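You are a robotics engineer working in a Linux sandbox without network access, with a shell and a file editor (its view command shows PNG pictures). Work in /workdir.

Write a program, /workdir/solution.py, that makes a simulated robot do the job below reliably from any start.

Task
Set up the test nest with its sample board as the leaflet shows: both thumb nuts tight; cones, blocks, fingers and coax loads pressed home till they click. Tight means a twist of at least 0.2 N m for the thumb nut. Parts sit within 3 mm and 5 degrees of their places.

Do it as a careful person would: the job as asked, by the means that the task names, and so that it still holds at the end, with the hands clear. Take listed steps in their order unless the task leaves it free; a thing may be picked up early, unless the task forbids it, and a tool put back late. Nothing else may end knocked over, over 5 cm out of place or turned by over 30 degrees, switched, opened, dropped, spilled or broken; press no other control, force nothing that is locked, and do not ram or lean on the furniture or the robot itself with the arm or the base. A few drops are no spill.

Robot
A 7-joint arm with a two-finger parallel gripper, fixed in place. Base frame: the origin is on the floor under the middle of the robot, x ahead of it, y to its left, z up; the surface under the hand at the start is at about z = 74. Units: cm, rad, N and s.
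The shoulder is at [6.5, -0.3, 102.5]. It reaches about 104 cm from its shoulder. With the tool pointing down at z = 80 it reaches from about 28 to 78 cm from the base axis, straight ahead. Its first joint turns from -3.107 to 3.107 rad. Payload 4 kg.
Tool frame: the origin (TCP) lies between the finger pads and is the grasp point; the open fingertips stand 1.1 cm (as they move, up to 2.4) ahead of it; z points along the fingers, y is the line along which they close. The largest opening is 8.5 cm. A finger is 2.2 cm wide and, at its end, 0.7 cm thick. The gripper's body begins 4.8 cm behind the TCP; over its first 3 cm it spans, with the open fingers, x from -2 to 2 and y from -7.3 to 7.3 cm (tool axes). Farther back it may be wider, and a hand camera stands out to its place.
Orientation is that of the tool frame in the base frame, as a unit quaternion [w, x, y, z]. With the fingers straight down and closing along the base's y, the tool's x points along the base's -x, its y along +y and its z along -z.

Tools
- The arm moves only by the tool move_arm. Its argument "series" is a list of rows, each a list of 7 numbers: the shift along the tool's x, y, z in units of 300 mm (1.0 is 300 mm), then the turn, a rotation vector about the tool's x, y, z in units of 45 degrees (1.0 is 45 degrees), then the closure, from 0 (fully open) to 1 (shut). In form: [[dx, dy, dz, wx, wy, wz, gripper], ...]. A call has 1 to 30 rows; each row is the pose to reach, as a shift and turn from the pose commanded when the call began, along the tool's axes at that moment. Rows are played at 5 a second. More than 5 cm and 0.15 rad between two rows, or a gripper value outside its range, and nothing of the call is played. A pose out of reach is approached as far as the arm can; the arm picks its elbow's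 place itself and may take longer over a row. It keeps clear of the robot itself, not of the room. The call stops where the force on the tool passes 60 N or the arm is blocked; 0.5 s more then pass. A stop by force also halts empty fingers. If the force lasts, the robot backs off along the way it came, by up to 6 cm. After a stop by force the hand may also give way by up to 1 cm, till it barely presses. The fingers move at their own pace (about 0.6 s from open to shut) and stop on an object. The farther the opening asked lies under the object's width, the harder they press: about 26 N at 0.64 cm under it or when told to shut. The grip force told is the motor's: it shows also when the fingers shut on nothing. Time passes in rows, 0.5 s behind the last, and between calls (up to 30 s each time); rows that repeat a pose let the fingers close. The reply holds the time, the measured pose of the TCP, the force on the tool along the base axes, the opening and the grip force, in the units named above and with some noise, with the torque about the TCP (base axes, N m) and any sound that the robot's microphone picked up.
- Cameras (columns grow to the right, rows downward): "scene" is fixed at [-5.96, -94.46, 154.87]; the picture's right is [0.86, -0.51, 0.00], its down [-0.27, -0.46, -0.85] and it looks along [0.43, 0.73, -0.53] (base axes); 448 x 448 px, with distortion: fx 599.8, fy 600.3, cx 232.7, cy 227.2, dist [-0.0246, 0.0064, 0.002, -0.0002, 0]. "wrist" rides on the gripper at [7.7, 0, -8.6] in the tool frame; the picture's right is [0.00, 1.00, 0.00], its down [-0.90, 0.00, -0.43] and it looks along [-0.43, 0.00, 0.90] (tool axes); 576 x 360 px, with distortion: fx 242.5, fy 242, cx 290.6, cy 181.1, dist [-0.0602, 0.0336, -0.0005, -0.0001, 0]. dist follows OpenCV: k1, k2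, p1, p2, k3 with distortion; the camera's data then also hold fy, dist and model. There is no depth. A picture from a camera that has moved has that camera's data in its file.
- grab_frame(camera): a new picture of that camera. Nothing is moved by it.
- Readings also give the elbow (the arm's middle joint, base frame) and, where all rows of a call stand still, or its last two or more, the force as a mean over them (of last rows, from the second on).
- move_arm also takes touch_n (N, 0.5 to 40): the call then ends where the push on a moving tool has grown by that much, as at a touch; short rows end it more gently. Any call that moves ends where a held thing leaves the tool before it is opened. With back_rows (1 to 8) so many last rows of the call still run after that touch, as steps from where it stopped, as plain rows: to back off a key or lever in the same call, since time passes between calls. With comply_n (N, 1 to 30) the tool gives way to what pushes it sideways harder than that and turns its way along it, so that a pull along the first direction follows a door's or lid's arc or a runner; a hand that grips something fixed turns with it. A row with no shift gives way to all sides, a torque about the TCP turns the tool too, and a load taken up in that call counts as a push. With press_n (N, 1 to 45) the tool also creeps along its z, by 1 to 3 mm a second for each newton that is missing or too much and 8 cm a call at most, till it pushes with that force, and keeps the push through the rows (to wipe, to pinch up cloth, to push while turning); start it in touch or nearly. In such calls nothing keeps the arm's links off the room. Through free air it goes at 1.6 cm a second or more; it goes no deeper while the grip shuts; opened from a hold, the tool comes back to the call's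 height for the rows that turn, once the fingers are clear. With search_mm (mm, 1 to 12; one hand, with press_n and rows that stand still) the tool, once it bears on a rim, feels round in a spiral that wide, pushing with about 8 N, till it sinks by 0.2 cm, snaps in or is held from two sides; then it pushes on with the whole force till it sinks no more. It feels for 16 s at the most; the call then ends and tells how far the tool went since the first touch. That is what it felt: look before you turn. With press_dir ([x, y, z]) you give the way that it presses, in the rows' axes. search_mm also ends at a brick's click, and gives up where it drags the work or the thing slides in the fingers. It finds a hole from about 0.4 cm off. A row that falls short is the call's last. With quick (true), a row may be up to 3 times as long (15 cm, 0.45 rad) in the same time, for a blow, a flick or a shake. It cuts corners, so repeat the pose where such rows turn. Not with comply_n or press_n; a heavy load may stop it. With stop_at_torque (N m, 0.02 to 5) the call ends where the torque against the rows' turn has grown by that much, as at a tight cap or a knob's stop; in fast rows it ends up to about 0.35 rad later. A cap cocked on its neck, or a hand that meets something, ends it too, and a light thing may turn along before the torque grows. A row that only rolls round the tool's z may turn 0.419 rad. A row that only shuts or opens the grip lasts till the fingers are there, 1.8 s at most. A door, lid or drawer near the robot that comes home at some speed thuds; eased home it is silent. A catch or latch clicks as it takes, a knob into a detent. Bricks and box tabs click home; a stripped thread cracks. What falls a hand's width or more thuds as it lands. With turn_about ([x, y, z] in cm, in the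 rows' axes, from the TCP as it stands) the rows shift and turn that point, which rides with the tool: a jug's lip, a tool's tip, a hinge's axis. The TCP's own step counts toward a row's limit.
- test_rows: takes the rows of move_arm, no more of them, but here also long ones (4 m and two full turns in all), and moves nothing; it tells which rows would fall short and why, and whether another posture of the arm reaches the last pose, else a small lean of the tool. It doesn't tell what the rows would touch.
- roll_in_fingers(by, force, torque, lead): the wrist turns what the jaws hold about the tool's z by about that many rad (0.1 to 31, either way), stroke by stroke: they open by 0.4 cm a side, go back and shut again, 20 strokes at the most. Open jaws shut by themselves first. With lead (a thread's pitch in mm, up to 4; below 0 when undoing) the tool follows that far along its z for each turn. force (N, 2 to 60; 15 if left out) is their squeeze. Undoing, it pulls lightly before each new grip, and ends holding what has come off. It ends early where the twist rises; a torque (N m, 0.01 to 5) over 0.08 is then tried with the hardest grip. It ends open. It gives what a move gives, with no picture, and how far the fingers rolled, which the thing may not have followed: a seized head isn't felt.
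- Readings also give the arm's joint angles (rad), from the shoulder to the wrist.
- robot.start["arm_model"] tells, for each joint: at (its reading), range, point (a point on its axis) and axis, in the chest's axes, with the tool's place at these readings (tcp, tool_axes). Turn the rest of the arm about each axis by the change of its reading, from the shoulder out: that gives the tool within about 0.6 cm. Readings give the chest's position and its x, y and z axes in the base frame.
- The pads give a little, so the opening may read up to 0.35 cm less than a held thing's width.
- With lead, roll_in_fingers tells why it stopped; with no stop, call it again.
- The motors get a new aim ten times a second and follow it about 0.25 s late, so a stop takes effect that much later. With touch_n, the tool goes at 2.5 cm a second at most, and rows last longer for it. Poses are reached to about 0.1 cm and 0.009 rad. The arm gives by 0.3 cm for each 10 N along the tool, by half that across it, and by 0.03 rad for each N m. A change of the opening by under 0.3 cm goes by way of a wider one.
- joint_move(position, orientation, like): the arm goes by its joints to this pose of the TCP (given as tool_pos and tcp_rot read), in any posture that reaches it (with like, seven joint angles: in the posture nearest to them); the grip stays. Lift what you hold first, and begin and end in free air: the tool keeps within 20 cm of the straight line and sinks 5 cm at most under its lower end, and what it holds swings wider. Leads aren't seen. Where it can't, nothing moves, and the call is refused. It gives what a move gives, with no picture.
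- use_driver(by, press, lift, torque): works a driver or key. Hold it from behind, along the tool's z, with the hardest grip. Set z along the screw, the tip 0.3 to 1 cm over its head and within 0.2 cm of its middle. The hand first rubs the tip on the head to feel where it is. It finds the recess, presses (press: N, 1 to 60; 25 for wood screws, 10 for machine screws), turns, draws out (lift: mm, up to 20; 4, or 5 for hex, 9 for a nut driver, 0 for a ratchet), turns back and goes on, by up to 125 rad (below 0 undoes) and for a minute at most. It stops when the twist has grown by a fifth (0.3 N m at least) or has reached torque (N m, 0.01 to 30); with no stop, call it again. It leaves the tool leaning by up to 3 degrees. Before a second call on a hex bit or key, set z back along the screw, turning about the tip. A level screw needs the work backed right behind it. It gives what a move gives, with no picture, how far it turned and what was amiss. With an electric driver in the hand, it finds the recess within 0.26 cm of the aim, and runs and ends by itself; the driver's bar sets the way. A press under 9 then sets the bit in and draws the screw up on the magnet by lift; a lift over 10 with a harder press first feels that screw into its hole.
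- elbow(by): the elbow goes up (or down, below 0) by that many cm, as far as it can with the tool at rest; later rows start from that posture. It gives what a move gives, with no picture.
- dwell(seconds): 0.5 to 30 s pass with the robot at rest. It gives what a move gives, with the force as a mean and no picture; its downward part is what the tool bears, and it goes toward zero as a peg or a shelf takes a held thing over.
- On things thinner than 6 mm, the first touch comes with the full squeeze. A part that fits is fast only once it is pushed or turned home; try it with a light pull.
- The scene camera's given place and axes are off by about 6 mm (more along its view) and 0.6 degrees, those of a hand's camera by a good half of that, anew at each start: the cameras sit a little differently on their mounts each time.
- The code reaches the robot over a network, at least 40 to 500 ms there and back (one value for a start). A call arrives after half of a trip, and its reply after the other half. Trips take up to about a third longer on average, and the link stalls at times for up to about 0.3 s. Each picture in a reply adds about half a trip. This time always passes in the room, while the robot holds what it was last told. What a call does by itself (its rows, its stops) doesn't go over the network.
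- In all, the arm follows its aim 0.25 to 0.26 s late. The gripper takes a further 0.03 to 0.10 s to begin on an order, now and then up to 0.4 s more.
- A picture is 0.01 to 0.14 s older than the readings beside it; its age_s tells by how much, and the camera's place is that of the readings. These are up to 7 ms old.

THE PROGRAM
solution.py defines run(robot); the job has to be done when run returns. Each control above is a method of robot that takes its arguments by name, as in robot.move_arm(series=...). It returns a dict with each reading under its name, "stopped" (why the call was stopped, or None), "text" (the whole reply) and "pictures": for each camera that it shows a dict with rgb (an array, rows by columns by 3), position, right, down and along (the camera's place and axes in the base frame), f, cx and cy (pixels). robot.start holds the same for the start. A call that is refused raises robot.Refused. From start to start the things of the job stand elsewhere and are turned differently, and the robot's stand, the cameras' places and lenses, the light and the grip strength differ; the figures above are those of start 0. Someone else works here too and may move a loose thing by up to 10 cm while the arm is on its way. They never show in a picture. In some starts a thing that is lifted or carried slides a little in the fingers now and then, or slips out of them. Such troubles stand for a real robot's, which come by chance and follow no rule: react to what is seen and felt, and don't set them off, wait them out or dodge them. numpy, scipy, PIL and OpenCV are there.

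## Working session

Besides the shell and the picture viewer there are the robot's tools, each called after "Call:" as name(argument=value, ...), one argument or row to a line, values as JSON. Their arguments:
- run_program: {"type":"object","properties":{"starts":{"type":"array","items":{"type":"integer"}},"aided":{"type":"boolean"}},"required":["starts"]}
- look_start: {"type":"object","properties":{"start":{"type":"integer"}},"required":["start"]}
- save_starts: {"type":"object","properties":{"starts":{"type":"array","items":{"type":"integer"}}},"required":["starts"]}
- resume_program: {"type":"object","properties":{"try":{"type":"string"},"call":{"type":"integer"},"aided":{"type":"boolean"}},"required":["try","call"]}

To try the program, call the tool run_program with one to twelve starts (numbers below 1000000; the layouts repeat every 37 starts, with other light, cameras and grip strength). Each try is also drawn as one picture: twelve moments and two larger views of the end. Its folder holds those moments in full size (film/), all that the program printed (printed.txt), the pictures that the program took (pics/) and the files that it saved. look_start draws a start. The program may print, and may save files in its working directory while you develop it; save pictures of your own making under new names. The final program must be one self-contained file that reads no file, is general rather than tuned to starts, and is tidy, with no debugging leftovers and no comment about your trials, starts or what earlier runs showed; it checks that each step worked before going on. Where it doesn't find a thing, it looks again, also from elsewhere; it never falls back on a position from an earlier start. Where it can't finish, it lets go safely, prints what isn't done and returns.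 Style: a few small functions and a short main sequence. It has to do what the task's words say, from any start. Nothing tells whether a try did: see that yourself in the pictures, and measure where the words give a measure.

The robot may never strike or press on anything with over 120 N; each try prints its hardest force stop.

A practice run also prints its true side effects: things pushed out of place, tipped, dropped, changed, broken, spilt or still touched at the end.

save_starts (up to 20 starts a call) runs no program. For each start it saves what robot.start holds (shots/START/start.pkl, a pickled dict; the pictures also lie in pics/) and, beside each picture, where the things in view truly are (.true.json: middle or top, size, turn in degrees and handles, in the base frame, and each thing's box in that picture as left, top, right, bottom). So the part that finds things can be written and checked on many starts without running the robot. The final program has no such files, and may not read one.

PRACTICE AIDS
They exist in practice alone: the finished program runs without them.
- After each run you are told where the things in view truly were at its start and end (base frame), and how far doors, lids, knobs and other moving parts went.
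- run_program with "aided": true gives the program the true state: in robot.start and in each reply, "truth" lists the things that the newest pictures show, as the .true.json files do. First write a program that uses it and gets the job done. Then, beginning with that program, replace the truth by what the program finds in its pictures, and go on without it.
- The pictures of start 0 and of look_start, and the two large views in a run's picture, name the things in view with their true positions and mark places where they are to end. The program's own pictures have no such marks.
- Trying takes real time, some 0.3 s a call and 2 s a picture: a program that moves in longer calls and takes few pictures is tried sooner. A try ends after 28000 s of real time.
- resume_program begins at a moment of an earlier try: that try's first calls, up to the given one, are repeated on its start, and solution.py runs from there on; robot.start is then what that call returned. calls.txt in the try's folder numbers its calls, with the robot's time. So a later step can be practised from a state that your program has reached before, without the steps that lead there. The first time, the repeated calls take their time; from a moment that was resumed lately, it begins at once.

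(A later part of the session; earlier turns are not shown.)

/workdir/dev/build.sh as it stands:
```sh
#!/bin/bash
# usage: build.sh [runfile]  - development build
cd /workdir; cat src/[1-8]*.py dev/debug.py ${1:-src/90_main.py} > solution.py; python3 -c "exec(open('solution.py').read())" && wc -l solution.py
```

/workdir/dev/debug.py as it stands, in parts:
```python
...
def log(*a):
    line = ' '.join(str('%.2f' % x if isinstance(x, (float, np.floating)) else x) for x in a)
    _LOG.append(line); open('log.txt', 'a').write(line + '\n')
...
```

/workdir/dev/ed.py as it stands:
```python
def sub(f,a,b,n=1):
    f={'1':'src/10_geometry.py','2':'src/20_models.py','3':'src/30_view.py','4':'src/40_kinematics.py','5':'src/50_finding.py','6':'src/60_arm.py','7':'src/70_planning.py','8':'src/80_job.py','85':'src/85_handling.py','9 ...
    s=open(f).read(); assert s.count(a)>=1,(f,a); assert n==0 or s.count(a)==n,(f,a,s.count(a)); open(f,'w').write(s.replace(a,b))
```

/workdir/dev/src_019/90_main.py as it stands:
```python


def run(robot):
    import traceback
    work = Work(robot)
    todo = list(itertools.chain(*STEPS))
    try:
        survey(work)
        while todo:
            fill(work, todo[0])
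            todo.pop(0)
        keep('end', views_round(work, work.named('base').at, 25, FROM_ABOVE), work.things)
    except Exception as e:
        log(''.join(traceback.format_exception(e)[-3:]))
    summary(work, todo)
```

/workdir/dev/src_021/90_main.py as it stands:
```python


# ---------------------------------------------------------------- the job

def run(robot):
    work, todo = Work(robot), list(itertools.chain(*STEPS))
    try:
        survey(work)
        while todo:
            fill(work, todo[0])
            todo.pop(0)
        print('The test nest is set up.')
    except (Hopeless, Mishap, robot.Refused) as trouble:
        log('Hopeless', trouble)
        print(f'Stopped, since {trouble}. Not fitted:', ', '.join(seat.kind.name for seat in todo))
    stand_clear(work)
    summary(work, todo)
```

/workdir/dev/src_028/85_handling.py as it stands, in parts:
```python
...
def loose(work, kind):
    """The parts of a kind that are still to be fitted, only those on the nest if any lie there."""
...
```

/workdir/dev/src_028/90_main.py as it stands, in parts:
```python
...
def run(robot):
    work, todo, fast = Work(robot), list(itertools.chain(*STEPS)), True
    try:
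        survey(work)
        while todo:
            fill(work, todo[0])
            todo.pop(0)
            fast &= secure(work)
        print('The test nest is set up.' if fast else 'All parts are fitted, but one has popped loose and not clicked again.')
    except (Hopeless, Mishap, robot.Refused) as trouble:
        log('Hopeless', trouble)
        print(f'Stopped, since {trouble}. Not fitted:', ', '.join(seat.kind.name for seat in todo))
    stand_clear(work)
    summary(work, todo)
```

Call:
run_program(
  starts=[134,114,116,118,126,129,132,133,135,136],
)

```text
start 134: the program ran to its end; ended at 1464 s after 637 calls; force stops 0; side effects: none; picture: runs/028_start134/film.png
truly, at the start (base frame, cm): test nest base middle [46.5, 5.0, 79.3], turned -90.0 degrees; sample board middle [30.2, -23.6, 75.7], turned -136.0 degrees; spacer sleeve middle [69.4, 26.9, 76.5], turned 179.0 degrees; spacer sleeve middle [61.0, 20.5, 76.5], turned 89.0 degrees; press plate middle [44.4, -25.4, 76.0], turned -88.0 degrees; guide cone middle [32.0, 43.0, 78.8], turned -90.0 degrees; guide cone middle [32.0, 38.0, 78.8], turned -90.0 degrees; guide cone middle [32.0, 33.0, 78.8], turned -90.0 degrees; guide cone middle [32.0, 28.0, 78.8], turned -90.0 degrees; probe block middle [51.5, 37.5, 75.3], turned 139.0 degrees; probe block middle [52.7, 52.2, 75.3], turned -8.0 degrees; probe block middle [33.8, -9.6, 75.3], turned -29.0 degrees; probe block middle [59.5, 39.8, 75.3], turned 158.0 degrees; thumb nut middle [60.9, -14.8, 74.7], turned -31.0 degrees; thumb nut middle [61.0, -0.8, 74.7], turned 162.0 degrees; push finger middle [40.4, 26.3, 74.7], turned 25.0 degrees
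truly, at the end (base frame, cm): test nest base middle [46.5, 5.0, 79.3], turned -90.0 degrees; sample board middle [46.6, 5.0, 80.7], turned -90.0 degrees; spacer sleeve middle [46.5, -5.4, 79.9], turned 148.0 degrees; press plate middle [46.6, 5.0, 82.8], turned -90.0 degrees; guide cone middle [44.5, -1.4, 78.8], turned -150.0 degrees; guide cone middle [44.5, 11.4, 78.8], turned -120.0 degrees; thumb nut middle [46.5, 15.5, 83.9], turned -30.0 degrees; thumb nut middle [46.5, -5.5, 83.9], turned 136.0 degrees; push finger middle [45.3, 0.7, 82.5], turned 133.0 degrees; push finger middle [45.3, 9.5, 82.5], turned 47.0 degrees; push finger middle [47.9, 0.6, 82.5], turned -135.0 degrees; push finger middle [47.9, 9.4, 82.5], turned 121.0 degrees; coax load middle [41.5, 8.0, 78.9], turned -132.0 degrees; coax load middle [41.5, 2.0, 78.9], turned 41.0 degrees; leaflet middle [78.2, 0.2, 87.3], turned -93.0 degrees
The test nest is set up.
left 0  cpu 59 seeks 6 0 []

start 114: the program ran to its end; ended at 1867 s after 814 calls; force stops 0; side effects: none; picture: runs/028_start114/film.png
truly, at the start (base frame, cm): test nest base middle [50.1, 1.8, 79.3], turned -4.0 degrees; sample board middle [40.1, -35.9, 75.6], turned -102.0 degrees; spacer sleeve middle [67.4, 40.0, 76.5], turned 119.0 degrees; spacer sleeve middle [49.8, 41.6, 76.5], turned 137.0 degrees; press plate middle [49.5, -25.5, 76.0], turned -90.0 degrees; guide cone middle [37.0, 43.0, 78.8], turned -90.0 degrees; guide cone middle [37.0, 38.0, 78.8], turned -90.0 degrees; guide cone middle [37.0, 33.0, 78.8], turned -90.0 degrees; guide cone middle [37.0, 28.0, 78.8], turned -90.0 degrees; probe block middle [61.5, 39.4, 75.3], turned -122.0 degrees; probe block middle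 [59.8, 29.4, 75.3], turned -62.0 degrees; probe block middle [48.4, 20.1, 75.3], turned 170.0 degrees; probe block middle [58.8, 47.5, 75.3], turned 162.0 degrees; thumb nut middle [63.7, -23.9, 74.7], turned -92.0 degrees; thumb nut middle [74.9, -32.6, 74.7], turned -176.0 degrees; push finger middle [46.6, 13.3, 74.7], turned -173.0 degrees
truly, at the end (base frame, cm): test nest base middle [50.1, 1.8, 79.3], turned -4.0 degrees; sample board middle [50.1, 1.8, 80.7], turned -4.0 degrees; spacer sleeve middle [60.6, 1.0, 79.9], turned 84.0 degrees; spacer sleeve middle [39.6, 2.5, 79.9], turned 107.0 degrees; press plate middle [50.2, 1.8, 82.8], turned -4.0 degrees; guide cone middle [43.6, 0.3, 78.8], turned -139.0 degrees; guide cone middle [56.3, -0.7, 78.8], turned -139.0 degrees; thumb nut middle [39.6, 2.6, 83.9], turned 130.0 degrees; thumb nut middle [60.6, 1.0, 83.9], turned 100.0 degrees; push finger middle [54.5, 0.2, 82.5], turned -143.0 degrees; push finger middle [54.7, 2.7, 82.5], turned 41.0 degrees; push finger middle [45.7, 0.8, 82.5], turned -172.0 degrees; push finger middle [45.9, 3.4, 82.5], turned 15.0 degrees; coax load middle [46.8, -3.0, 78.9], turned 18.0 degrees; coax load middle [52.7, -3.4, 78.9], turned 63.0 degrees; leaflet middle [83.6, 11.1, 87.3], turned -79.0 degrees
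The test nest is set up.
left 0  cpu 142 seeks 9 2 ['MISHAP the arm was stopped on its way (stopped in row 9: the held thin', 'MISHAP the arm was stopped on its way (the held thing left the tool; t']

start 116: the program ran to its end; ended at 1753 s after 780 calls; force stops 0; side effects: none; picture: runs/028_start116/film.png
truly, at the start (base frame, cm): test nest base middle [56.8, -2.3, 79.3], turned -12.0 degrees; sample board middle [58.4, -48.2, 74.6], turned 179.0 degrees; spacer sleeve middle [54.6, 43.0, 76.5], turned 32.0 degrees; spacer sleeve middle [64.4, 15.9, 76.5], turned 174.0 degrees; press plate middle [54.4, -30.3, 76.0], turned -88.0 degrees; guide cone middle [42.0, 38.0, 78.8], turned -90.0 degrees; guide cone middle [42.0, 33.0, 78.8], turned -90.0 degrees; guide cone middle [42.0, 28.0, 78.8], turned -90.0 degrees; guide cone middle [42.0, 23.0, 78.8], turned -90.0 degrees; probe block middle [77.8, 31.7, 75.3], turned 106.0 degrees; probe block middle [36.1, 32.5, 75.3], turned 30.0 degrees; probe block middle [64.6, 22.0, 75.3], turned 124.0 degrees; probe block middle [61.8, 43.0, 75.3], turned -158.0 degrees; thumb nut middle [77.5, -32.6, 74.7], turned 90.0 degrees; thumb nut middle [73.3, -27.4, 74.7], turned 99.0 degrees; push finger middle [53.3, 15.9, 74.7], turned 144.0 degrees
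truly, at the end (base frame, cm): test nest base middle [56.8, -2.3, 79.3], turned -12.0 degrees; sample board middle [56.8, -2.3, 80.7], turned -12.0 degrees; spacer sleeve middle [46.5, -0.2, 79.9], turned 14.0 degrees; spacer sleeve middle [67.1, -4.5, 79.9], turned 146.0 degrees; press plate middle [56.9, -2.3, 82.8], turned -12.0 degrees; guide cone middle [62.7, -5.6, 78.8], turned -150.0 degrees; guide cone middle [50.1, -3.0, 78.8], turned -132.0 degrees; thumb nut middle [46.5, -0.2, 83.9], turned 89.0 degrees; thumb nut middle [67.1, -4.4, 83.9], turned 30.0 degrees; push finger middle [60.9, -4.5, 82.5], turned -118.0 degrees; push finger middle [52.3, -2.7, 82.5], turned -102.0 degrees; push finger middle [61.4, -1.9, 82.5], turned -13.0 degrees; push finger middle [52.8, -0.1, 82.5], turned 123.0 degrees; coax load middle [52.8, -6.6, 78.9], turned -33.0 degrees; coax load middle [58.7, -7.8, 78.9], turned 99.0 degrees; leaflet middle [86.6, 3.7, 87.3], turned -87.0 degrees
The test nest is set up.
left 0  cpu 122 seeks 9 3 ['MISHAP the arm was stopped on its way (stopped in row 11: the held thi', 'MISHAP the arm was stopped on its way (stopped in row 10: the held thi', 'MISHAP the arm was stopped on its way (the held thing left the tool; t']

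start 118: the program ran to its end; ended at 1369 s after 571 calls; force stops 0; side effects: none; picture: runs/028_start118/film.png
truly, at the start (base frame, cm): test nest base middle [41.9, 11.8, 79.3], turned 113.0 degrees; sample board middle [33.1, -7.8, 74.6], turned 177.0 degrees; spacer sleeve middle [26.5, 42.5, 76.5], turned 147.0 degrees; spacer sleeve middle [60.9, 10.6, 76.5], turned 46.0 degrees; press plate middle [44.5, -20.5, 76.0], turned -90.0 degrees; guide cone middle [32.0, 48.0, 78.8], turned -90.0 degrees; guide cone middle [32.0, 43.0, 78.8], turned -90.0 degrees; guide cone middle [32.0, 38.0, 78.8], turned -90.0 degrees; guide cone middle [32.0, 33.0, 78.8], turned -90.0 degrees; probe block middle [26.9, 56.2, 75.3], turned -48.0 degrees; probe block middle [49.7, 40.7, 75.3], turned -88.0 degrees; probe block middle [61.3, 4.6, 75.3], turned -14.0 degrees; probe block middle [26.1, 12.8, 75.3], turned 137.0 degrees; thumb nut middle [58.0, 20.5, 74.7], turned -84.0 degrees; thumb nut middle [61.4, -25.6, 74.7], turned -4.0 degrees; push finger middle [44.4, 32.9, 74.7], turned -56.0 degrees
truly, at the end (base frame, cm): test nest base middle [41.9, 11.8, 79.3], turned 113.0 degrees; sample board middle [42.0, 11.8, 80.7], turned 113.0 degrees; spacer sleeve middle [37.9, 21.5, 79.9], turned 110.0 degrees; spacer sleeve middle [46.0, 2.1, 79.9], turned 37.0 degrees; press plate middle [42.0, 11.8, 82.8], turned -67.0 degrees; guide cone middle [42.6, 5.1, 78.8], turned -142.0 degrees; guide cone middle [46.3, 6.7, 78.8], turned -142.0 degrees; guide cone middle [41.3, 18.5, 78.8], turned -112.0 degrees; guide cone middle [37.6, 17.0, 78.8], turned -113.0 degrees; thumb nut middle [46.0, 2.1, 83.9], turned -132.0 degrees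; thumb nut middle [37.9, 21.5, 83.9], turned 25.0 degrees; push finger middle [39.1, 15.3, 82.5], turned -141.0 degrees; push finger middle [41.5, 16.3, 82.5], turned -69.0 degrees; push finger middle [42.5, 7.2, 82.5], turned -52.0 degrees; push finger middle [44.9, 8.2, 82.5], turned -82.0 degrees; coax load middle [47.7, 11.0, 78.9], turned 27.0 degrees
The test nest is set up.
left 0  cpu 42 seeks 0 0 []

start 126: the program ran to its end; ended at 1279 s after 564 calls; force stops 0; side effects: none; picture: runs/028_start126/film.png
truly, at the start (base frame, cm): test nest base middle [53.1, 8.4, 79.3], turned 78.0 degrees; sample board middle [32.6, -31.6, 74.6], turned 111.0 degrees; spacer sleeve middle [30.9, 41.8, 76.5], turned 7.0 degrees; spacer sleeve middle [33.2, 16.2, 76.5], turned -132.0 degrees; press plate middle [49.5, -20.5, 76.0], turned -90.0 degrees; guide cone middle [37.0, 48.0, 78.8], turned -90.0 degrees; guide cone middle [37.0, 43.0, 78.8], turned -90.0 degrees; guide cone middle [37.0, 38.0, 78.8], turned -90.0 degrees; guide cone middle [37.0, 33.0, 78.8], turned -90.0 degrees; probe block middle [34.5, 4.2, 75.3], turned -81.0 degrees; probe block middle [70.1, 25.2, 75.3], turned 0.0 degrees; probe block middle [51.2, 27.2, 75.3], turned 30.0 degrees; probe block middle [58.9, 25.9, 75.3], turned -29.0 degrees; thumb nut middle [69.1, -0.6, 74.7], turned -131.0 degrees; thumb nut middle [37.6, -32.3, 74.7], turned -39.0 degrees; push finger middle [47.0, 56.2, 74.7], turned -95.0 degrees
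truly, at the end (base frame, cm): test nest base middle [53.1, 8.4, 79.3], turned 78.0 degrees; sample board middle [53.2, 8.4, 80.7], turned 78.0 degrees; spacer sleeve middle [51.0, -1.8, 79.9], turned -156.0 degrees; press plate middle [53.2, 8.4, 82.8], turned -102.0 degrees; guide cone middle [53.8, 1.7, 78.8], turned -147.0 degrees; guide cone middle [56.4, 14.3, 78.8], turned -132.0 degrees; guide cone middle [49.9, 2.6, 78.8], turned -132.0 degrees; thumb nut middle [55.3, 18.7, 83.9], turned -138.0 degrees; thumb nut middle [51.0, -1.9, 83.9], turned -15.0 degrees; push finger middle [51.0, 4.4, 82.5], turned -134.0 degrees; push finger middle [55.3, 12.4, 82.5], turned -116.0 degrees; push finger middle [52.8, 13.0, 82.5], turned -25.0 degrees; push finger middle [53.5, 3.8, 82.5], turned -133.0 degrees; coax load middle [58.6, 10.3, 78.9], turned 55.0 degrees; coax load middle [57.4, 4.5, 78.9], turned -33.0 degrees; leaflet middle [84.5, 12.5, 87.3], turned -90.0 degrees
The test nest is set up.
left 0  cpu 42 seeks 0 0 []

start 129: the program ran to its end; ended at 1385 s after 575 calls; force stops 0; side effects: none; picture: runs/028_start129/film.png
truly, at the start (base frame, cm): test nest base middle [54.1, -1.3, 79.3], turned 169.0 degrees; sample board middle [41.4, -20.5, 76.2], turned 88.0 degrees; spacer sleeve middle [62.6, 35.4, 76.5], turned 82.0 degrees; spacer sleeve middle [56.8, 33.0, 76.5], turned -122.0 degrees; press plate middle [49.5, -25.5, 76.0], turned -90.0 degrees; guide cone middle [37.0, 43.0, 78.8], turned -90.0 degrees; guide cone middle [37.0, 38.0, 78.8], turned -90.0 degrees; guide cone middle [37.0, 33.0, 78.8], turned -90.0 degrees; guide cone middle [37.0, 28.0, 78.8], turned -90.0 degrees; probe block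 middle [31.9, 35.4, 75.3], turned 115.0 degrees; probe block middle [60.8, 42.6, 75.3], turned -82.0 degrees; probe block middle [46.8, 19.1, 75.3], turned 177.0 degrees; probe block middle [45.7, 10.9, 75.3], turned 62.0 degrees; thumb nut middle [64.7, -29.3, 74.7], turned 34.0 degrees; thumb nut middle [50.5, -47.7, 74.7], turned -18.0 degrees; push finger middle [40.1, 52.1, 74.7], turned -48.0 degrees
truly, at the end (base frame, cm): test nest base middle [54.1, -1.3, 79.3], turned 169.0 degrees; sample board middle [54.1, -1.2, 80.7], turned 169.0 degrees; spacer sleeve middle [43.8, 0.8, 79.9], turned 66.0 degrees; spacer sleeve middle [64.3, -3.4, 79.9], turned -170.0 degrees; press plate middle [54.1, -1.2, 82.8], turned -11.0 degrees; guide cone middle [47.4, -2.0, 78.8], turned -145.0 degrees; guide cone middle [59.9, -4.5, 78.8], turned -170.0 degrees; guide cone middle [48.2, 2.0, 78.8], turned -132.0 degrees; guide cone middle [60.7, -0.6, 78.8], turned -131.0 degrees; probe block middle [57.7, -2.0, 78.7], turned 168.0 degrees; probe block middle [55.3, -1.5, 78.7], turned 168.0 degrees; probe block middle [52.8, -1.0, 78.7], turned 169.0 degrees; probe block middle [50.4, -0.5, 78.7], turned -11.0 degrees; thumb nut middle [64.4, -3.3, 83.9], turned 26.0 degrees; thumb nut middle [43.8, 0.8, 83.9], turned 1.0 degrees; push finger middle [49.5, -1.6, 82.5], turned -147.0 degrees
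The test nest is set up.
left 0  cpu 48 seeks 2 0 []

start 132: the program ran to its end; ended at 1574 s after 602 calls; force stops 0; side effects: none; picture: runs/028_start132/film.png
truly, at the start (base frame, cm): test nest base middle [55.0, 7.9, 79.3], turned -116.0 degrees; sample board middle [66.2, -30.8, 74.6], turned 5.0 degrees; spacer sleeve middle [36.5, 18.6, 76.5], turned 39.0 degrees; spacer sleeve middle [56.5, 32.5, 76.5], turned 141.0 degrees; press plate middle [54.5, -20.5, 76.0], turned -90.0 degrees; guide cone middle [42.0, 48.0, 78.8], turned -90.0 degrees; guide cone middle [42.0, 43.0, 78.8], turned -90.0 degrees; guide cone middle [42.0, 38.0, 78.8], turned -90.0 degrees; guide cone middle [42.0, 33.0, 78.8], turned -90.0 degrees; probe block middle [70.3, 19.6, 75.3], turned 130.0 degrees; probe block middle [52.5, 25.5, 75.3], turned -87.0 degrees; probe block middle [54.2, 39.0, 75.3], turned 49.0 degrees; probe block middle [35.3, 27.6, 75.3], turned -125.0 degrees; thumb nut middle [66.9, -16.3, 74.7], turned 172.0 degrees; thumb nut middle [84.2, -12.7, 74.7], turned 163.0 degrees; push finger middle [70.3, 25.7, 74.7], turned 33.0 degrees
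truly, at the end (base frame, cm): test nest base middle [55.0, 7.9, 79.3], turned -116.0 degrees; sample board middle [55.0, 7.9, 80.7], turned -116.0 degrees; spacer sleeve middle [50.4, -1.5, 79.9], turned 101.0 degrees; press plate middle [55.0, 7.9, 82.8], turned -116.0 degrees; guide cone middle [50.4, 3.1, 78.8], turned -132.0 degrees; thumb nut middle [59.7, 17.3, 83.9], turned -178.0 degrees; thumb nut middle [50.3, -1.5, 83.9], turned 150.0 degrees; push finger middle [51.9, 4.5, 82.5], turned 78.0 degrees; push finger middle [54.2, 3.3, 82.5], turned -117.0 degrees; push finger middle [58.1, 11.2, 82.5], turned -115.0 degrees; push finger middle [55.8, 12.4, 82.5], turned 34.0 degrees; coax load middle [49.2, 7.4, 78.9], turned -4.0 degrees; coax load middle [51.9, 12.8, 78.9], turned -75.0 degrees; leaflet middle [85.9, 18.7, 87.3], turned -92.0 degrees
The test nest is set up.
left 0  cpu 45 seeks 2 1 ['MISHAP the arm was stopped on its way (the held thing left the tool; t']

start 133: the program ran to its end; ended at 1408 s after 588 calls; force stops 0; side effects: none; picture: runs/028_start133/film.png
truly, at the start (base frame, cm): test nest base middle [41.6, -4.2, 79.3], turned 174.0 degrees; sample board middle [27.9, -27.6, 74.8], turned -89.0 degrees; spacer sleeve middle [49.7, 44.4, 76.5], turned -63.0 degrees; spacer sleeve middle [39.9, 11.8, 76.5], turned 122.0 degrees; press plate middle [44.5, -30.5, 76.0], turned -90.0 degrees; guide cone middle [32.0, 38.0, 78.8], turned -90.0 degrees; guide cone middle [32.0, 33.0, 78.8], turned -90.0 degrees; guide cone middle [32.0, 28.0, 78.8], turned -90.0 degrees; guide cone middle [32.0, 23.0, 78.8], turned -90.0 degrees; probe block middle [60.3, 15.8, 75.3], turned -99.0 degrees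; probe block middle [57.1, 42.1, 75.3], turned 19.0 degrees; probe block middle [48.8, 9.9, 75.3], turned 114.0 degrees; probe block middle [66.1, 26.5, 75.3], turned -137.0 degrees; thumb nut middle [58.7, 10.0, 74.7], turned -144.0 degrees; thumb nut middle [58.8, -33.5, 74.7], turned -48.0 degrees; push finger middle [50.3, 27.7, 74.7], turned 18.0 degrees
truly, at the end (base frame, cm): test nest base middle [41.6, -4.3, 79.3], turned 174.0 degrees; sample board middle [41.6, -4.3, 80.7], turned 174.0 degrees; spacer sleeve middle [52.0, -5.5, 79.9], turned -117.0 degrees; spacer sleeve middle [31.2, -3.2, 79.9], turned 107.0 degrees; press plate middle [41.5, -4.2, 82.8], turned -6.0 degrees; guide cone middle [35.0, -5.6, 78.8], turned -156.0 degrees; guide cone middle [35.4, -1.6, 78.8], turned -143.0 degrees; guide cone middle [48.1, -3.0, 78.8], turned -142.0 degrees; guide cone middle [47.7, -7.0, 78.8], turned -143.0 degrees; probe block middle [45.3, -4.7, 78.7], turned 174.0 degrees; probe block middle [42.8, -4.4, 78.7], turned -6.0 degrees; probe block middle [40.3, -4.1, 78.7], turned 174.0 degrees; probe block middle [37.8, -3.9, 78.7], turned 174.0 degrees; thumb nut middle [31.1, -3.1, 83.9], turned 170.0 degrees; thumb nut middle [52.0, -5.4, 83.9], turned -54.0 degrees; push finger middle [37.3, -2.5, 82.5], turned -4.0 degrees
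The test nest is set up.
left 0  cpu 46 seeks 2 1 ['MISHAP the load did not go in t=1375.7 [39.83  0.65 81.15] 1.35']

start 135: the program ran to its end; ended at 1457 s after 614 calls; force stops 0; side effects: none; picture: runs/028_start135/film.png
truly, at the start (base frame, cm): test nest base middle [58.8, 9.0, 79.3], turned -86.0 degrees; sample board middle [40.4, -20.8, 76.1], turned -33.0 degrees; spacer sleeve middle [66.2, 34.8, 76.5], turned 20.0 degrees; spacer sleeve middle [36.2, 26.7, 76.5], turned 88.0 degrees; press plate middle [54.5, -25.5, 76.0], turned -90.0 degrees; guide cone middle [42.0, 43.0, 78.8], turned -90.0 degrees; guide cone middle [42.0, 38.0, 78.8], turned -90.0 degrees; guide cone middle [42.0, 33.0, 78.8], turned -90.0 degrees; guide cone middle [42.0, 28.0, 78.8], turned -90.0 degrees; probe block middle [44.1, 9.6, 75.3], turned 101.0 degrees; probe block middle [58.0, 26.5, 75.3], turned 72.0 degrees; probe block middle [39.2, 6.1, 75.3], turned -140.0 degrees; probe block middle [56.1, 50.5, 75.3], turned -3.0 degrees; thumb nut middle [63.3, -20.1, 74.7], turned 38.0 degrees; thumb nut middle [83.5, -32.8, 74.7], turned -72.0 degrees; push finger middle [47.8, 22.0, 74.7], turned -28.0 degrees
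truly, at the end (base frame, cm): test nest base middle [58.8, 9.0, 79.3], turned -86.0 degrees; sample board middle [58.9, 9.0, 80.7], turned -86.0 degrees; spacer sleeve middle [58.2, 19.4, 79.9], turned 8.0 degrees; spacer sleeve middle [59.5, -1.4, 79.9], turned 47.0 degrees; press plate middle [58.8, 9.1, 82.8], turned -87.0 degrees; guide cone middle [57.2, 2.5, 78.8], turned -132.0 degrees; guide cone middle [56.4, 15.3, 78.8], turned -116.0 degrees; thumb nut middle [58.2, 19.5, 83.9], turned 44.0 degrees; thumb nut middle [59.5, -1.5, 83.9], turned -36.0 degrees; push finger middle [57.3, 13.4, 82.5], turned -138.0 degrees; push finger middle [59.8, 13.5, 82.5], turned -132.0 degrees; push finger middle [57.8, 4.6, 82.5], turned -131.0 degrees; push finger middle [60.4, 4.8, 82.5], turned -173.0 degrees; coax load middle [53.7, 11.7, 78.9], turned 114.0 degrees; coax load middle [54.0, 5.7, 78.9], turned -152.0 degrees; leaflet middle [85.0, 5.3, 87.3], turned -81.0 degrees
The test nest is set up.
left 0  cpu 49 seeks 2 0 []

start 136: the program ran to its end; ended at 1655 s after 673 calls; force stops 0; side effects: none; picture: runs/028_start136/film.png
truly, at the start (base frame, cm): test nest base middle [61.5, 0.0, 79.3], turned -90.0 degrees; sample board middle [47.8, -27.2, 76.0], turned -93.0 degrees; spacer sleeve middle [72.7, 32.0, 76.5], turned -91.0 degrees; spacer sleeve middle [71.4, 20.5, 76.5], turned 140.0 degrees; press plate middle [59.5, -30.5, 76.0], turned -90.0 degrees; guide cone middle [47.0, 38.0, 78.8], turned -90.0 degrees; guide cone middle [47.0, 33.0, 78.8], turned -90.0 degrees; guide cone middle [47.0, 28.0, 78.8], turned -90.0 degrees; guide cone middle [47.0, 23.0, 78.8], turned -90.0 degrees; probe block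 middle [60.4, 49.4, 75.3], turned -115.0 degrees; probe block middle [41.2, 23.9, 75.3], turned -140.0 degrees; probe block middle [52.0, 9.9, 75.3], turned 25.0 degrees; probe block middle [41.4, 36.2, 75.3], turned -14.0 degrees; thumb nut middle [69.9, -34.7, 74.7], turned -70.0 degrees; thumb nut middle [46.4, -6.9, 74.7], turned 72.0 degrees; push finger middle [60.4, 16.3, 74.7], turned 83.0 degrees
truly, at the end (base frame, cm): test nest base middle [61.5, 0.0, 79.3], turned -90.0 degrees; sample board middle [61.6, -0.1, 80.7], turned -90.0 degrees; spacer sleeve middle [61.6, -10.5, 79.9], turned -134.0 degrees; spacer sleeve middle [61.5, 10.4, 79.9], turned 140.0 degrees; press plate middle [61.6, 0.0, 82.8], turned -90.0 degrees; guide cone middle [59.5, 6.4, 78.8], turned -120.0 degrees; guide cone middle [59.5, -6.4, 78.8], turned -120.0 degrees; thumb nut middle [61.5, -10.5, 83.9], turned -77.0 degrees; thumb nut middle [61.5, 10.5, 83.9], turned 59.0 degrees; push finger middle [62.9, 4.4, 82.5], turned -150.0 degrees; push finger middle [62.9, -4.4, 82.5], turned -75.0 degrees; push finger middle [60.3, 4.4, 82.5], turned -134.0 degrees; push finger middle [60.3, -4.4, 82.5], turned -120.0 degrees; coax load middle [56.5, 3.0, 78.9], turned -23.0 degrees; coax load middle [56.5, -3.0, 78.9], turned -129.0 degrees; leaflet middle [89.5, 5.2, 87.3], turned -83.0 degrees
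The test nest is set up.
left 0  cpu 53 seeks 2 1 ['MISHAP the nut did not go in t=660.9 [62.13 10.14 87.41] 2.58']
```

```bash
cd /workdir; for s in 134 114 116 118 126 129 132 133 135 136; do f=runs/028_start$s/trace.txt; echo "$s snaps $(grep -o snap $f | wc -l) pops $(grep -o 'pop' $f | wc -l) thud $(grep -o 'thud' $f | wc -l) leant $(grep -c leant $f) torque $(grep -c 'torque asked' $f) maxF $(python3 -c "
import re,sys
print(max(sum(float(x)**2 for x in m.split(','))**.5 for m in re.findall(r'wrist_force: \[(.*?)\]',open('$f').read())).__round__())")"; done; for s in 114 116 132 133; do echo "== $s"; grep -v "^  \[" runs/028_start$s/log.txt | cut -c1-200 | grep -B2 -A5 -E "MISHAP" | head -36; done
```

```text
134 snaps 14 pops 0 thud 0 leant 0 torque 2 maxF 22
114 snaps 14 pops 0 thud 0 leant 0 torque 2 maxF 22
116 snaps 14 pops 0 thud 3 leant 0 torque 2 maxF 23
118 snaps 14 pops 0 thud 0 leant 0 torque 2 maxF 22
126 snaps 14 pops 0 thud 0 leant 0 torque 2 maxF 23
129 snaps 14 pops 0 thud 0 leant 0 torque 2 maxF 21
132 snaps 14 pops 0 thud 0 leant 0 torque 2 maxF 22
133 snaps 14 pops 0 thud 0 leant 0 torque 2 maxF 22
135 snaps 14 pops 0 thud 0 leant 0 torque 2 maxF 23
136 snaps 15 pops 1 thud 0 leant 0 torque 2 maxF 23
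== 114
  see nut 1 0.59 [ 0.01  0.02 -0.  ] 0.00
  gripped 2.65 2.76 [-0.   -0.01 -0.  ] [-0.6 -0.2 -0.4]
MISHAP the arm was stopped on its way (stopped in row 9: the held thing left the tool; the commanded pose is now the measured one) t=528.2 [53.91 -6.22 89.38] 0.01
  seek nut 3 [(0.6410490472671375, array([ 74.49, -16.37,  75.38]), np.float64(-1.5646483338406357e-09), False), (np.float64(0.6344790985213289), array([ 27.85, -12.  ,  75.67]), np.float64(-0.0047248
  seek nut 6 [(np.float64(0.6344790985213289), array([ 27.85, -12.  ,  75.67]), np.float64(-0.004724873881531552), True), (0.5474769437480419, array([ 74.5 , -16.42,  75.38]), np.float64(3.61563020211
  seek nut 9 [(0.5474769437480419, array([ 74.5 , -16.42,  75.38]), np.float64(3.6156302021116762e-09), False)] 72.02 ('TRUE', [])
  seek nut 22 [(0.5474769437480419, array([ 74.5 , -16.42,  75.38]), np.float64(3.6156302021116762e-09), False)] 90.16 ('TRUE', [])
  seek nut 38 [(0.5474769437480419, array([ 74.5 , -16.42,  75.38]), np.float64(3.6156302021116762e-09), False)] 108.66 ('TRUE', [])
--
  see nut 1 0.72 [ 0.01 -0.03 -0.  ] 0.01
  gripped 2.57 2.76 [ 0.   -0.01  0.  ] [ 0.1  0.2 -0.4]
MISHAP the arm was stopped on its way (the held thing left the tool; the commanded pose is now the measured one) t=776.4 [55.89 28.43 84.28] 0.00
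  seek nut 3 [(0.6967110937279225, array([60.57, 31.68, 75.38]), np.float64(-8.546839405630056e-09), False)] 110.87 ('TRUE', [])
  seek nut 6 [(0.6273473254850056, array([60.57, 31.62, 75.38]), np.float64(-6.487525591693744e-09), False), (np.float64(0.5063411815315936), array([43.8 ,  9.56, 79.13]), np.float64(0.519735112050388
nut staging 1.74 0.00 up 0.00 1.00 t=825.2 122.17
  see nut 1 0.63 [-0.01  0.05 -0.  ] 2.10
  see nut 1 0.57 [0.05 0.01 0.  ] 2.40
== 116
  see green block 1 0.71 [0.01 0.01 0.  ] 0.70
  gripped 2.80 2.80 [0.   0.03 0.  ] [1.3 0.6 0.9]
MISHAP the arm was stopped on its way (stopped in row 11: the held thing left the tool; the commanded pose is now the measured one) t=329.9 [66.59 12.16 88.06] 0.01
  seek green block 3 [(0.6906258443897589, array([66.86, 30.36, 75.06]), np.float64(1.0), False)] 29.07 ('TRUE', [])
  seek green block 6 [(0.6550548350922484, array([66.82, 30.32, 75.06]), np.float64(1.0), False)] 31.22 ('TRUE', [])
green block direct 1.10 0.00 pitch 0.00 t=375.0 31.25
  see green block 1 0.82 [ 0.05 -0.02  0.  ] 0.93
  see green block 1 0.74 [-0.03 -0.01  0.  ] 0.28
--
  see nut 1 0.70 [-0.03 -0.   -0.  ] 0.01
  gripped 2.56 2.76 [-0.    0.02 -0.  ] [-0.6 -0.3  0.6]
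MISHAP the arm was stopped on its way (stopped in row 10: the held thing left the tool; the commanded pose is now the measured one) t=818.1 [72.38 -1.85 87.25] 0.00
  seek nut 3 [(np.float64(0.665479019107785), array([58.04, -8.13, 79.66]), np.float64(0.13729816936692016), True), (0.6055248351486042, array([ 59.91, -21.77,  75.38]), np.float64(-3.824083648305188e
  seek nut 6 [(0.5602912264063648, array([ 59.9 , -21.78,  75.38]), np.float64(-5.250539770025909e-09), False)] 62.15 ('TRUE', [])
  seek nut 9 [(np.float64(0.6319933695046062), array([ 59.8 , -21.31,  75.19]), np.float64(0.05611345784427611), True)] 82.33 ('TRUE', [])
nut staging 1.00 0.00 up 0.06 0.00 t=908.8 83.35
  see nut 3 0.58 [0.1  0.02 0.08] 0.58
--
  see finger 1 0.64 [-0.04  0.01 -0.  ] 0.08
  gripped 1.33 1.38 [ 0.    0.01 -0.  ] [ 0.1  0.3 -1. ]
MISHAP the arm was stopped on its way (the held thing left the tool; the commanded pose is now the measured one) t=1321.5 [64.16 15.32 91.35] 0.01
  seek finger 3 [(0.7552291936399241, array([65.42, 13.29, 74.69]), np.float64(-7.295707283976973e-10), False)] 110.27 ('TRUE', [])
  seek finger 6 [(0.7424256860527249, array([65.41, 13.29, 74.69]), np.float64(2.2349606365007903e-10), False)] 111.71 ('TRUE', [])
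finger staging 0.45 0.00 up -0.00 0.00 t=1373.8 112.71
  see finger 1 0.78 [-0.03  0.06 -0.  ] 0.13
  see finger 1 0.67 [0.04 0.05 0.  ] 0.07
== 132
  see finger 1 0.74 [-0.09  0.05 -0.  ] 0.16
  gripped 1.36 1.38 [0. 0. 0.] [0.8 0.2 0.1]
MISHAP the arm was stopped on its way (the held thing left the tool; the commanded pose is now the measured one) t=1213.5 [71.08 24.52 85.14] 0.01
  seek finger 3 [(0.7628907731377731, array([69.49, 26.27, 74.69]), np.float64(-2.494966463128548e-10), False)] 35.59 ('TRUE', [])
  seek finger 6 [(0.7287580539902606, array([69.51, 26.3 , 74.69]), np.float64(2.77199632970041e-10), False)] 37.51 ('TRUE', [])
finger staging 0.41 0.00 up 0.00 0.00 t=1270.1 38.19
  see finger 1 0.78 [ 0.04 -0.05 -0.  ] 2.16
  see finger 1 0.73 [-0.05  0.1   0.  ] 0.34
== 133
  bear [ 0.12 -0.04  0.94] [-0.4 -0.3  5.4] 1.38 []
  search [ 0.66 -0.26  0.92] [0.8 2.6 6.9] 1.35 ['the tool went since the first touch: [0.53, -0.22, -0.04]']
MISHAP the load did not go in t=1375.7 [39.83  0.65 81.15] 1.35
  hold 0.74 1.78 [ 0.    0.04 -0.06] [ 0.03 -2.4   0.  ] 1.35
  see base 1 0.49 [-0.03 -0.02  0.  ] 0.00
  bear [ 0.12 -0.05  0.94] [ 0.8 -0.7  4.8] 1.35 []
  search [-0.02 -0.07  0.26] [ 0.5 -2.2 -1.1] 1.35 ['the tool went since the first touch: [-0.15, -0.03, -0.66]', 'stopped in row 8: it sank and bears again, or is held from two sides; the commanded p
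  press 20 [-0.02  0.01 -0.4 ] [-3.6 -1.  20.1] 1.35 ['heard: snap']
```

View /workdir/runs/028_start129/film.png

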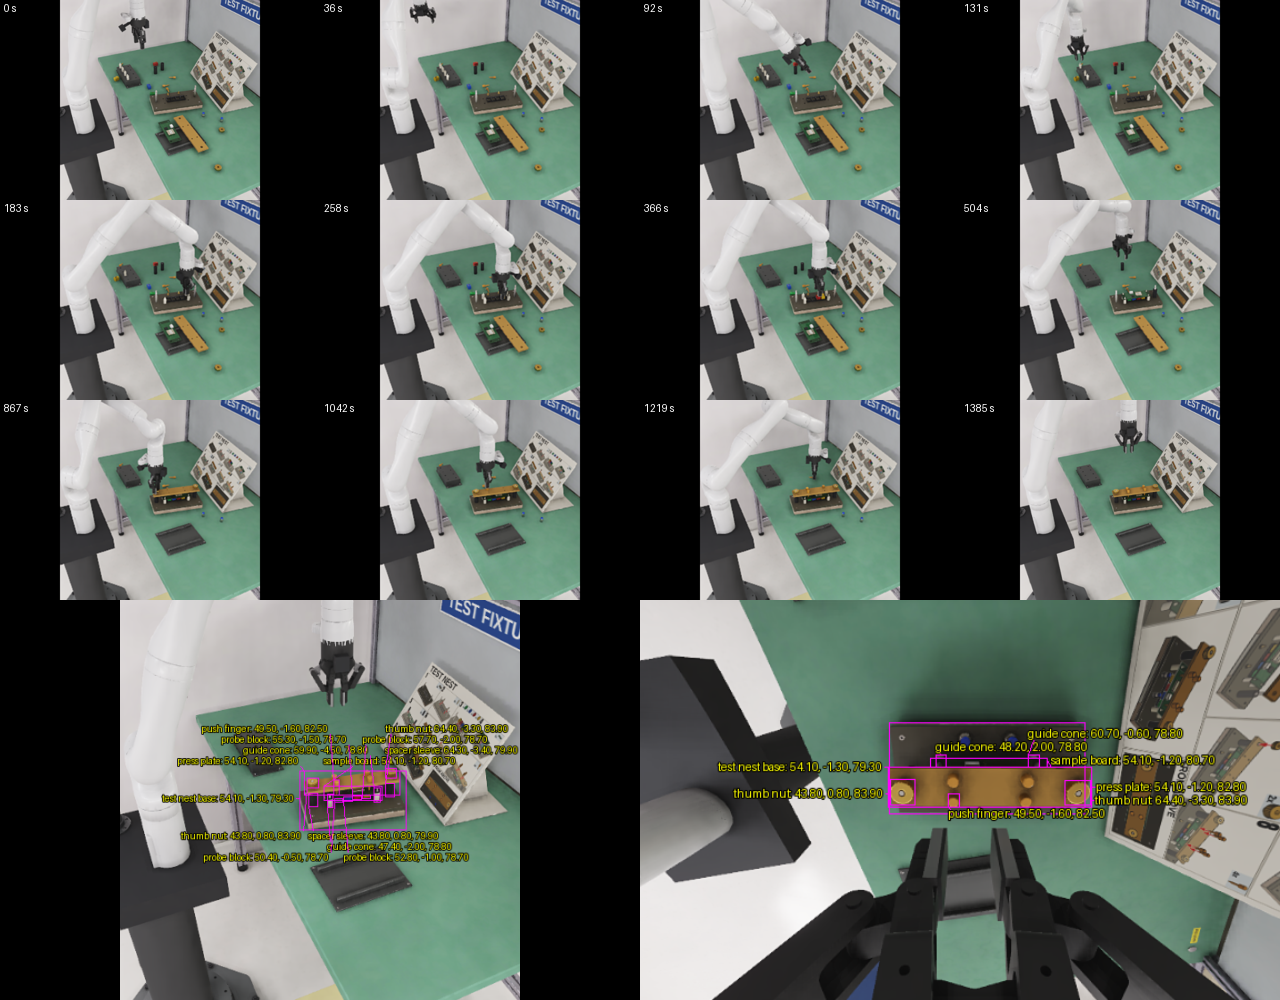

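```bash
cd /workdir && cat src/30_view.py && dev/final.sh /tmp/final.py && python3 - <<'EOF'
import ast,re,collections
s=open('/tmp/final.py').read(); t=ast.parse(s)
names=collections.Counter(re.findall(r'[A-Za-z_]\w*',s))
defs=[n.name for n in ast.walk(t) if isinstance(n,(ast.FunctionDef,ast.ClassDef))]+[x.id for n in t.body if isinstance(n,ast.Assign) for tg in n.targets for x in ast.walk(tg) if isinstance(x,ast.Name)]
print('unused',[d for d in defs if names[d]<2]); print('long',[i for i,l in enumerate(s.split('\n'),1) if len(l)>120])
print(sorted(((n.end_lineno-n.lineno+1,n.name) for n in ast.walk(t) if isinstance(n,ast.FunctionDef)),reverse=True)[:8])
print([l for l in s.split('\n') if '#' in l and '-----' not in l])
EOF
python3 -m pyflakes /tmp/final.py 2>&1 | head
```

```text
# ---------------------------------------------------------------- pictures and edge fitting

# Bounds of log(red / green), log(blue / green) and brightness, with the light set by the bench's green.
PAINTS = {'any': (-9, 9, -9, 9, -1, 999), 'bench': (-0.48, -0.22, -0.25, -0.06, 70, 999),
          'red': (0.45, 9, -0.5, 0.3, 40, 999), 'blue': (-1.5, 0.0, 0.2, 9, 40, 999),
          'green': (-9, -0.56, -1.5, -0.33, 50, 999), 'yellow': (-0.15, 0.35, -9, -0.8, 60, 999),
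          'amber': (-0.08, 0.45, -0.85, -0.24, 80, 999), 'brass': (-0.1, 0.4, -1.1, -0.08, 90, 999),
          'black': (-0.5, 0.2, -0.3, 0.2, -1, 75), 'white': (-0.12, 0.12, -0.2, 0.08, 150, 999),
          'olive': (-0.06, 0.16, -0.26, -0.075, 50, 190), 'grey': (-0.12, 0.08, -0.075, 0.1, 35, 175),
          'resist': (-0.9, -0.1, -0.6, -0.2, 45, 190)}


def paint_bits(rgb):
    """One bit for each paint that a pixel may have."""
    rgb = cv2.GaussianBlur(rgb.astype(np.float32), (3, 3), 0.6)
    r, g, b = np.moveaxis(rgb, 2, 0)
    bench = rgb[(r > 0.58 * g) & (r < 0.85 * g) & (b > 0.74 * g) & (b < 0.98 * g) & (g > 60)][::7]
    rgb *= (126, 180, 153) / np.median(bench, 0) if len(bench) > 300 else 1
    logs = np.log(rgb + 10)
    traits = np.dstack([logs[..., 0] - logs[..., 1], logs[..., 2] - logs[..., 1], rgb.max(2)])
    return sum((cv2.inRange(traits, bounds[::2], bounds[1::2]) > 0).astype(np.uint16) << k
               for k, bounds in enumerate(PAINTS.values()))


def has_paint(bits, paint):
    return bits >> list(PAINTS).index(paint) & 1


def camera_pose(picture):
    T = shift(picture['position'])
    T[:3, :3] = Rotation.from_matrix(np.column_stack([picture[k] for k in ('right', 'down', 'along')])).as_matrix()
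    return T


class View:
    """A picture, and the pose of its camera: the tool's pose and the camera's mount on it."""

    def __init__(self, picture, tool, mount=np.eye(4)):
        self.rgb, self.tool, self.pose = picture['rgb'], tool, tool @ mount
        self.lens = np.array([[picture['f'], 0, picture['cx']],
                              [0, picture.get('fy', picture['f']), picture['cy']], [0, 0, 1]])
        self.dist = np.array(picture.get('dist', np.zeros(5)), float)
        self.clear = np.pad(np.ones(np.subtract(self.rgb.shape[:2], 6), np.uint8), 3)
        self.tones = np.sqrt(self.rgb.astype(np.float32) + 10) * 24  # shows steps in the dark as well as in the light
        self.paints = paint_bits(self.rgb)

    def without(self, bodies, margin=1):
        """The same view with some bodies, each given by its points, blanked out."""
        view = copy.copy(self)
        view.clear = self.clear.copy()
        for points in bodies:
            points = points[(points - self.eye) @ self.pose[:3, 2] > 1]
            if len(points):
                hull = cv2.convexHull(self.project(points).round().astype(np.int32))
                cv2.polylines(cv2.fillConvexPoly(view.clear, hull, 0), [hull], True, 0, margin)
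        return view

    @property
    def eye(self):
        return self.pose[:3, 3]

    def project(self, points):
        local = (np.asarray(points) - self.eye) @ self.pose[:3, :3]
        x, y = np.clip(local[..., :2] / np.maximum(local[..., 2:], 1e-3), -3, 3).T
        k1, k2, p1, p2, k3 = self.dist
        r2 = np.minimum(x * x + y * y, 3)
        gain = 1 + r2 * (k1 + r2 * (k2 + r2 * k3))
        bent = np.array([x * gain + 2 * p1 * x * y + p2 * (r2 + 2 * x * x),
                         y * gain + 2 * p2 * x * y + p1 * (r2 + 2 * y * y)]).T
        return bent * self.lens.diagonal()[:2] + self.lens[:2, 2]

    def rays(self, pixels):
        flat = cv2.undistortPoints(np.asarray(pixels, float).reshape(-1, 1, 2), self.lens, self.dist)[:, 0]
        return unit(np.column_stack([flat, np.ones(len(flat))])) @ self.pose[:3, :3].T

    def on_level(self, pixels, z):
        rays = self.rays(pixels)
        return self.eye + rays * (z - self.eye[2]) / np.minimum(rays[:, 2:], -1e-3)

    def at(self, image, points):
        """An image's values where the points show; 0 beyond its border."""
        u, v = np.clip(self.project(points).round(), 0, np.subtract(image.shape[1::-1], 1)).astype(int).T
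        return image[v, u]

    def shows(self, points, screens=()):
        """Which points are in the picture and hidden by none of the screens (shapes with their poses)."""
        seen = self.at(self.clear, points) > 0
        for shape, T in screens:
            rays = unit(points[seen] - self.eye)
            middle = carry(T, shape.middle) - self.eye
            if seen.any() and norm(np.cross(rays, middle)).min() < shape.radius:
                seen[seen] = ~shape.hides(carry(inv(T), points[seen]), carry(inv(T), self.eye))
        return seen

    def sample(self, image, pixels):
        pixels = pixels.astype(np.float32)
        return cv2.remap(image, pixels[..., 0], pixels[..., 1], cv2.INTER_LINEAR, borderMode=cv2.BORDER_REPLICATE)


def visible_edges(view, shape, T, screens=()):
    points, along = shape.edges(carry(inv(T), view.eye))
    seen = view.shows(carry(T, points), [(shape, T), *screens])
    return points[seen], along[seen]


def edge_offsets(view, points, along, reach):
    """For each edge point: the offset (px) to the picture's nearest edge, its strength, and px per cm."""
    pixels = view.project(points)
    tangent = unit(view.project(points + 0.01 * along) - pixels)
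    normal = tangent[:, ::-1] * (1, -1)
    steps = np.arange(-reach - 1.5, reach + 1.6, 0.5)
    line = pixels[:, None] + steps[:, None] * normal[:, None]
    profile = sum(view.sample(view.tones, line + k * tangent[:, None]) for k in (-0.8, 0, 0.8)) / 3
    slope, steps = norm(profile[:, 4:] - profile[:, :-4]), steps[3:-3]
    before, here, after = slope[:, :-2], slope[:, 1:-1], slope[:, 2:]
    merit = np.where((here >= before) & (here > after), np.sqrt(here) * np.exp(-0.7 * (steps / reach) ** 2), 0)
    best = np.arange(len(points)), merit.argmax(1)
    bend = np.minimum(before[best] - 2 * here[best] + after[best], -1e-6)
    offset = steps[best[1]] + 0.5 * np.clip((before[best] - after[best]) / (2 * bend), -0.5, 0.5)
    strength = np.where(merit[best] > 0, np.clip((here[best] - 5) / 20, 0, 1), 0)
    gain = np.column_stack([((view.project(points + 0.01 * axis) - pixels) * normal).sum(1) for axis in np.eye(3)])
    return offset, strength, gain / 0.01


def edge_rows(view, edges, T, reach, centre):
    """Offsets, weights and their derivatives for a shift and a turn about a centre, in the base frame."""
    points = carry(T, edges[0])
    offset, strength, gain = edge_offsets(view, points, edges[1] @ T[:3, :3].T, reach)
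    return offset, strength, np.hstack([gain, np.cross(points - centre, gain)])


def robust_step(offset, strength, rows, reach, stiffness, drift):
    """The least-squares step that meets most edges, held back by a prior."""
    step = np.zeros(rows.shape[1])
    for scale in (0.6 * reach, 0.35 * reach, 0.25 * reach, 0.2 * reach):
        weight = strength / (1 + ((offset - rows @ step) / max(scale, 0.35)) ** 2) ** 2
        step = np.linalg.solve((rows.T * weight) @ rows + np.diag(stiffness),
                               rows.T @ (weight * offset) - stiffness * drift)
    return step


def fit(shape, T, views, slack, screens=(), reaches=(6, 4, 2.5, 1.5), axes=np.eye(3)):
    """Lays a shape's edges on those in the pictures; returns its pose and the share of edges that were met.

    slack tells how far the pose may be off: shifts and turns along the given axes.
    """
    stiffness, drift = 1 / np.maximum(slack, 1e-5) ** 2, np.zeros(6)
    basis = np.kron(np.eye(2), axes)
    for reach in (*reaches, None):
        centre = carry(T, shape.middle)
        seen = [(view, visible_edges(view, shape, T, screens)) for view in views]
        rows = [edge_rows(view, edges, T, reach or 1.5, centre) for view, edges in seen if len(edges[0]) > 5]
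        if not rows:
            return T, 0.0
        offset, strength, rows = (np.concatenate(column) for column in zip(*rows))
        if reach is None:
            return T, float(np.mean(strength * np.exp(-(offset / 0.8) ** 2)))
        step = robust_step(offset, strength, rows @ basis, reach, stiffness, drift)
        drift += step
        step = basis @ step
        T = shift(step[:3]) @ turn(step[3:], centre) @ T


def calibrate(things, views, mount, reaches=(6, 4, 2.5, 1.5, 1.5)):
    """Finds how the hand camera sits on its mount, from level things seen in many views."""
    level = [0, 1, 5]
    stiffness = np.r_[1 / np.repeat([0.5, 0.02], 3) ** 2, np.ones(3 * len(things))]
    for reach in reaches:
        stack = []
        for view, (k, thing) in itertools.product(views, enumerate(things)):
            edges = visible_edges(view, thing.shape, thing.pose, [(o.shape, o.pose) for o in things if o is not thing])
            if len(edges[0]) > 30:
                offset, strength, own = edge_rows(view, edges, thing.pose, reach, thing.at)
                about_eye = own[:, 3:] + np.cross(thing.at - view.eye, own[:, :3])
                rows = np.zeros((len(offset), len(stiffness)))
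                rows[:, :6] = -np.hstack([own[:, :3] @ view.pose[:3, :3], about_eye @ view.pose[:3, :3]])
                rows[:, 6 + 3 * k:9 + 3 * k] = own[:, level]
                stack.append((offset, strength, rows))
        offset, strength, rows = (np.concatenate(column) for column in zip(*stack))
        step = robust_step(offset, strength, rows, reach, stiffness, 0 * stiffness)
        mount = mount @ shift(step[:3]) @ turn(step[3:6])
        for view in views:
            view.pose = view.tool @ mount
        for thing, (x, y, yaw) in zip(things, step[6:].reshape(-1, 3)):
            thing.pose = shift(x, y, 0) @ turn(yaw * Z, thing.at) @ thing.pose
    return mount
1727 /tmp/final.py
unused ['run']
long [1724]
[(32, 'ways_to_take'), (29, 'route'), (25, 'close_in'), (23, 'calibrate'), (20, 'fit_part'), (20, 'fit'), (19, 'plan_dragging'), (18, 'overview')]
["# Bounds of log(red / green), log(blue / green) and brightness, with the light set by the bench's green.", '        self.tones = np.sqrt(self.rgb.astype(np.float32) + 10) * 24  # shows steps in the dark as well as in the light', 'GIVE = 0.03  # cm for each N along the tool', '# Tweaks of a grasp for tight places: a shift along the pads, a rise over the bench, a skew about the upright.']
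python3.13: No module named pyflakes
```

```bash
cd /workdir && python3 - <<'EOF'
exec(open('/workdir/dev/ed.py').read())
sub('9', "'All parts are fitted, but one has popped loose and not clicked again.'", "'All parts are fitted, but one has popped loose.'")
sub('9', """    except (Hopeless, Mishap, robot.Refused) as trouble:
        log('Hopeless', trouble)
""", """    except Exception as trouble:
        log('Hopeless', trouble, __import__('traceback').format_exc())
""")
EOF
cat src/90_main.py; dev/build.sh && rm -rf dev/src_029 && cp -r src dev/src_029 && rm -f runs/0[01]*/*.pkl.bak
```

```text
# ---------------------------------------------------------------- the job

def run(robot):
    work, todo, fast = Work(robot), list(itertools.chain(*STEPS)), True
    try:
        survey(work)
        while todo:
            fill(work, todo[0])
            todo.pop(0)
            fast &= secure(work)
        print('The test nest is set up.' if fast else 'All parts are fitted, but one has popped loose.')
    except Exception as trouble:
        log('Hopeless', trouble, __import__('traceback').format_exc())
        print(f'Stopped, since {trouble}. Not fitted:', ', '.join(seat.kind.name for seat in todo))
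    stand_clear(work)
    summary(work, todo)
1795 solution.py
```

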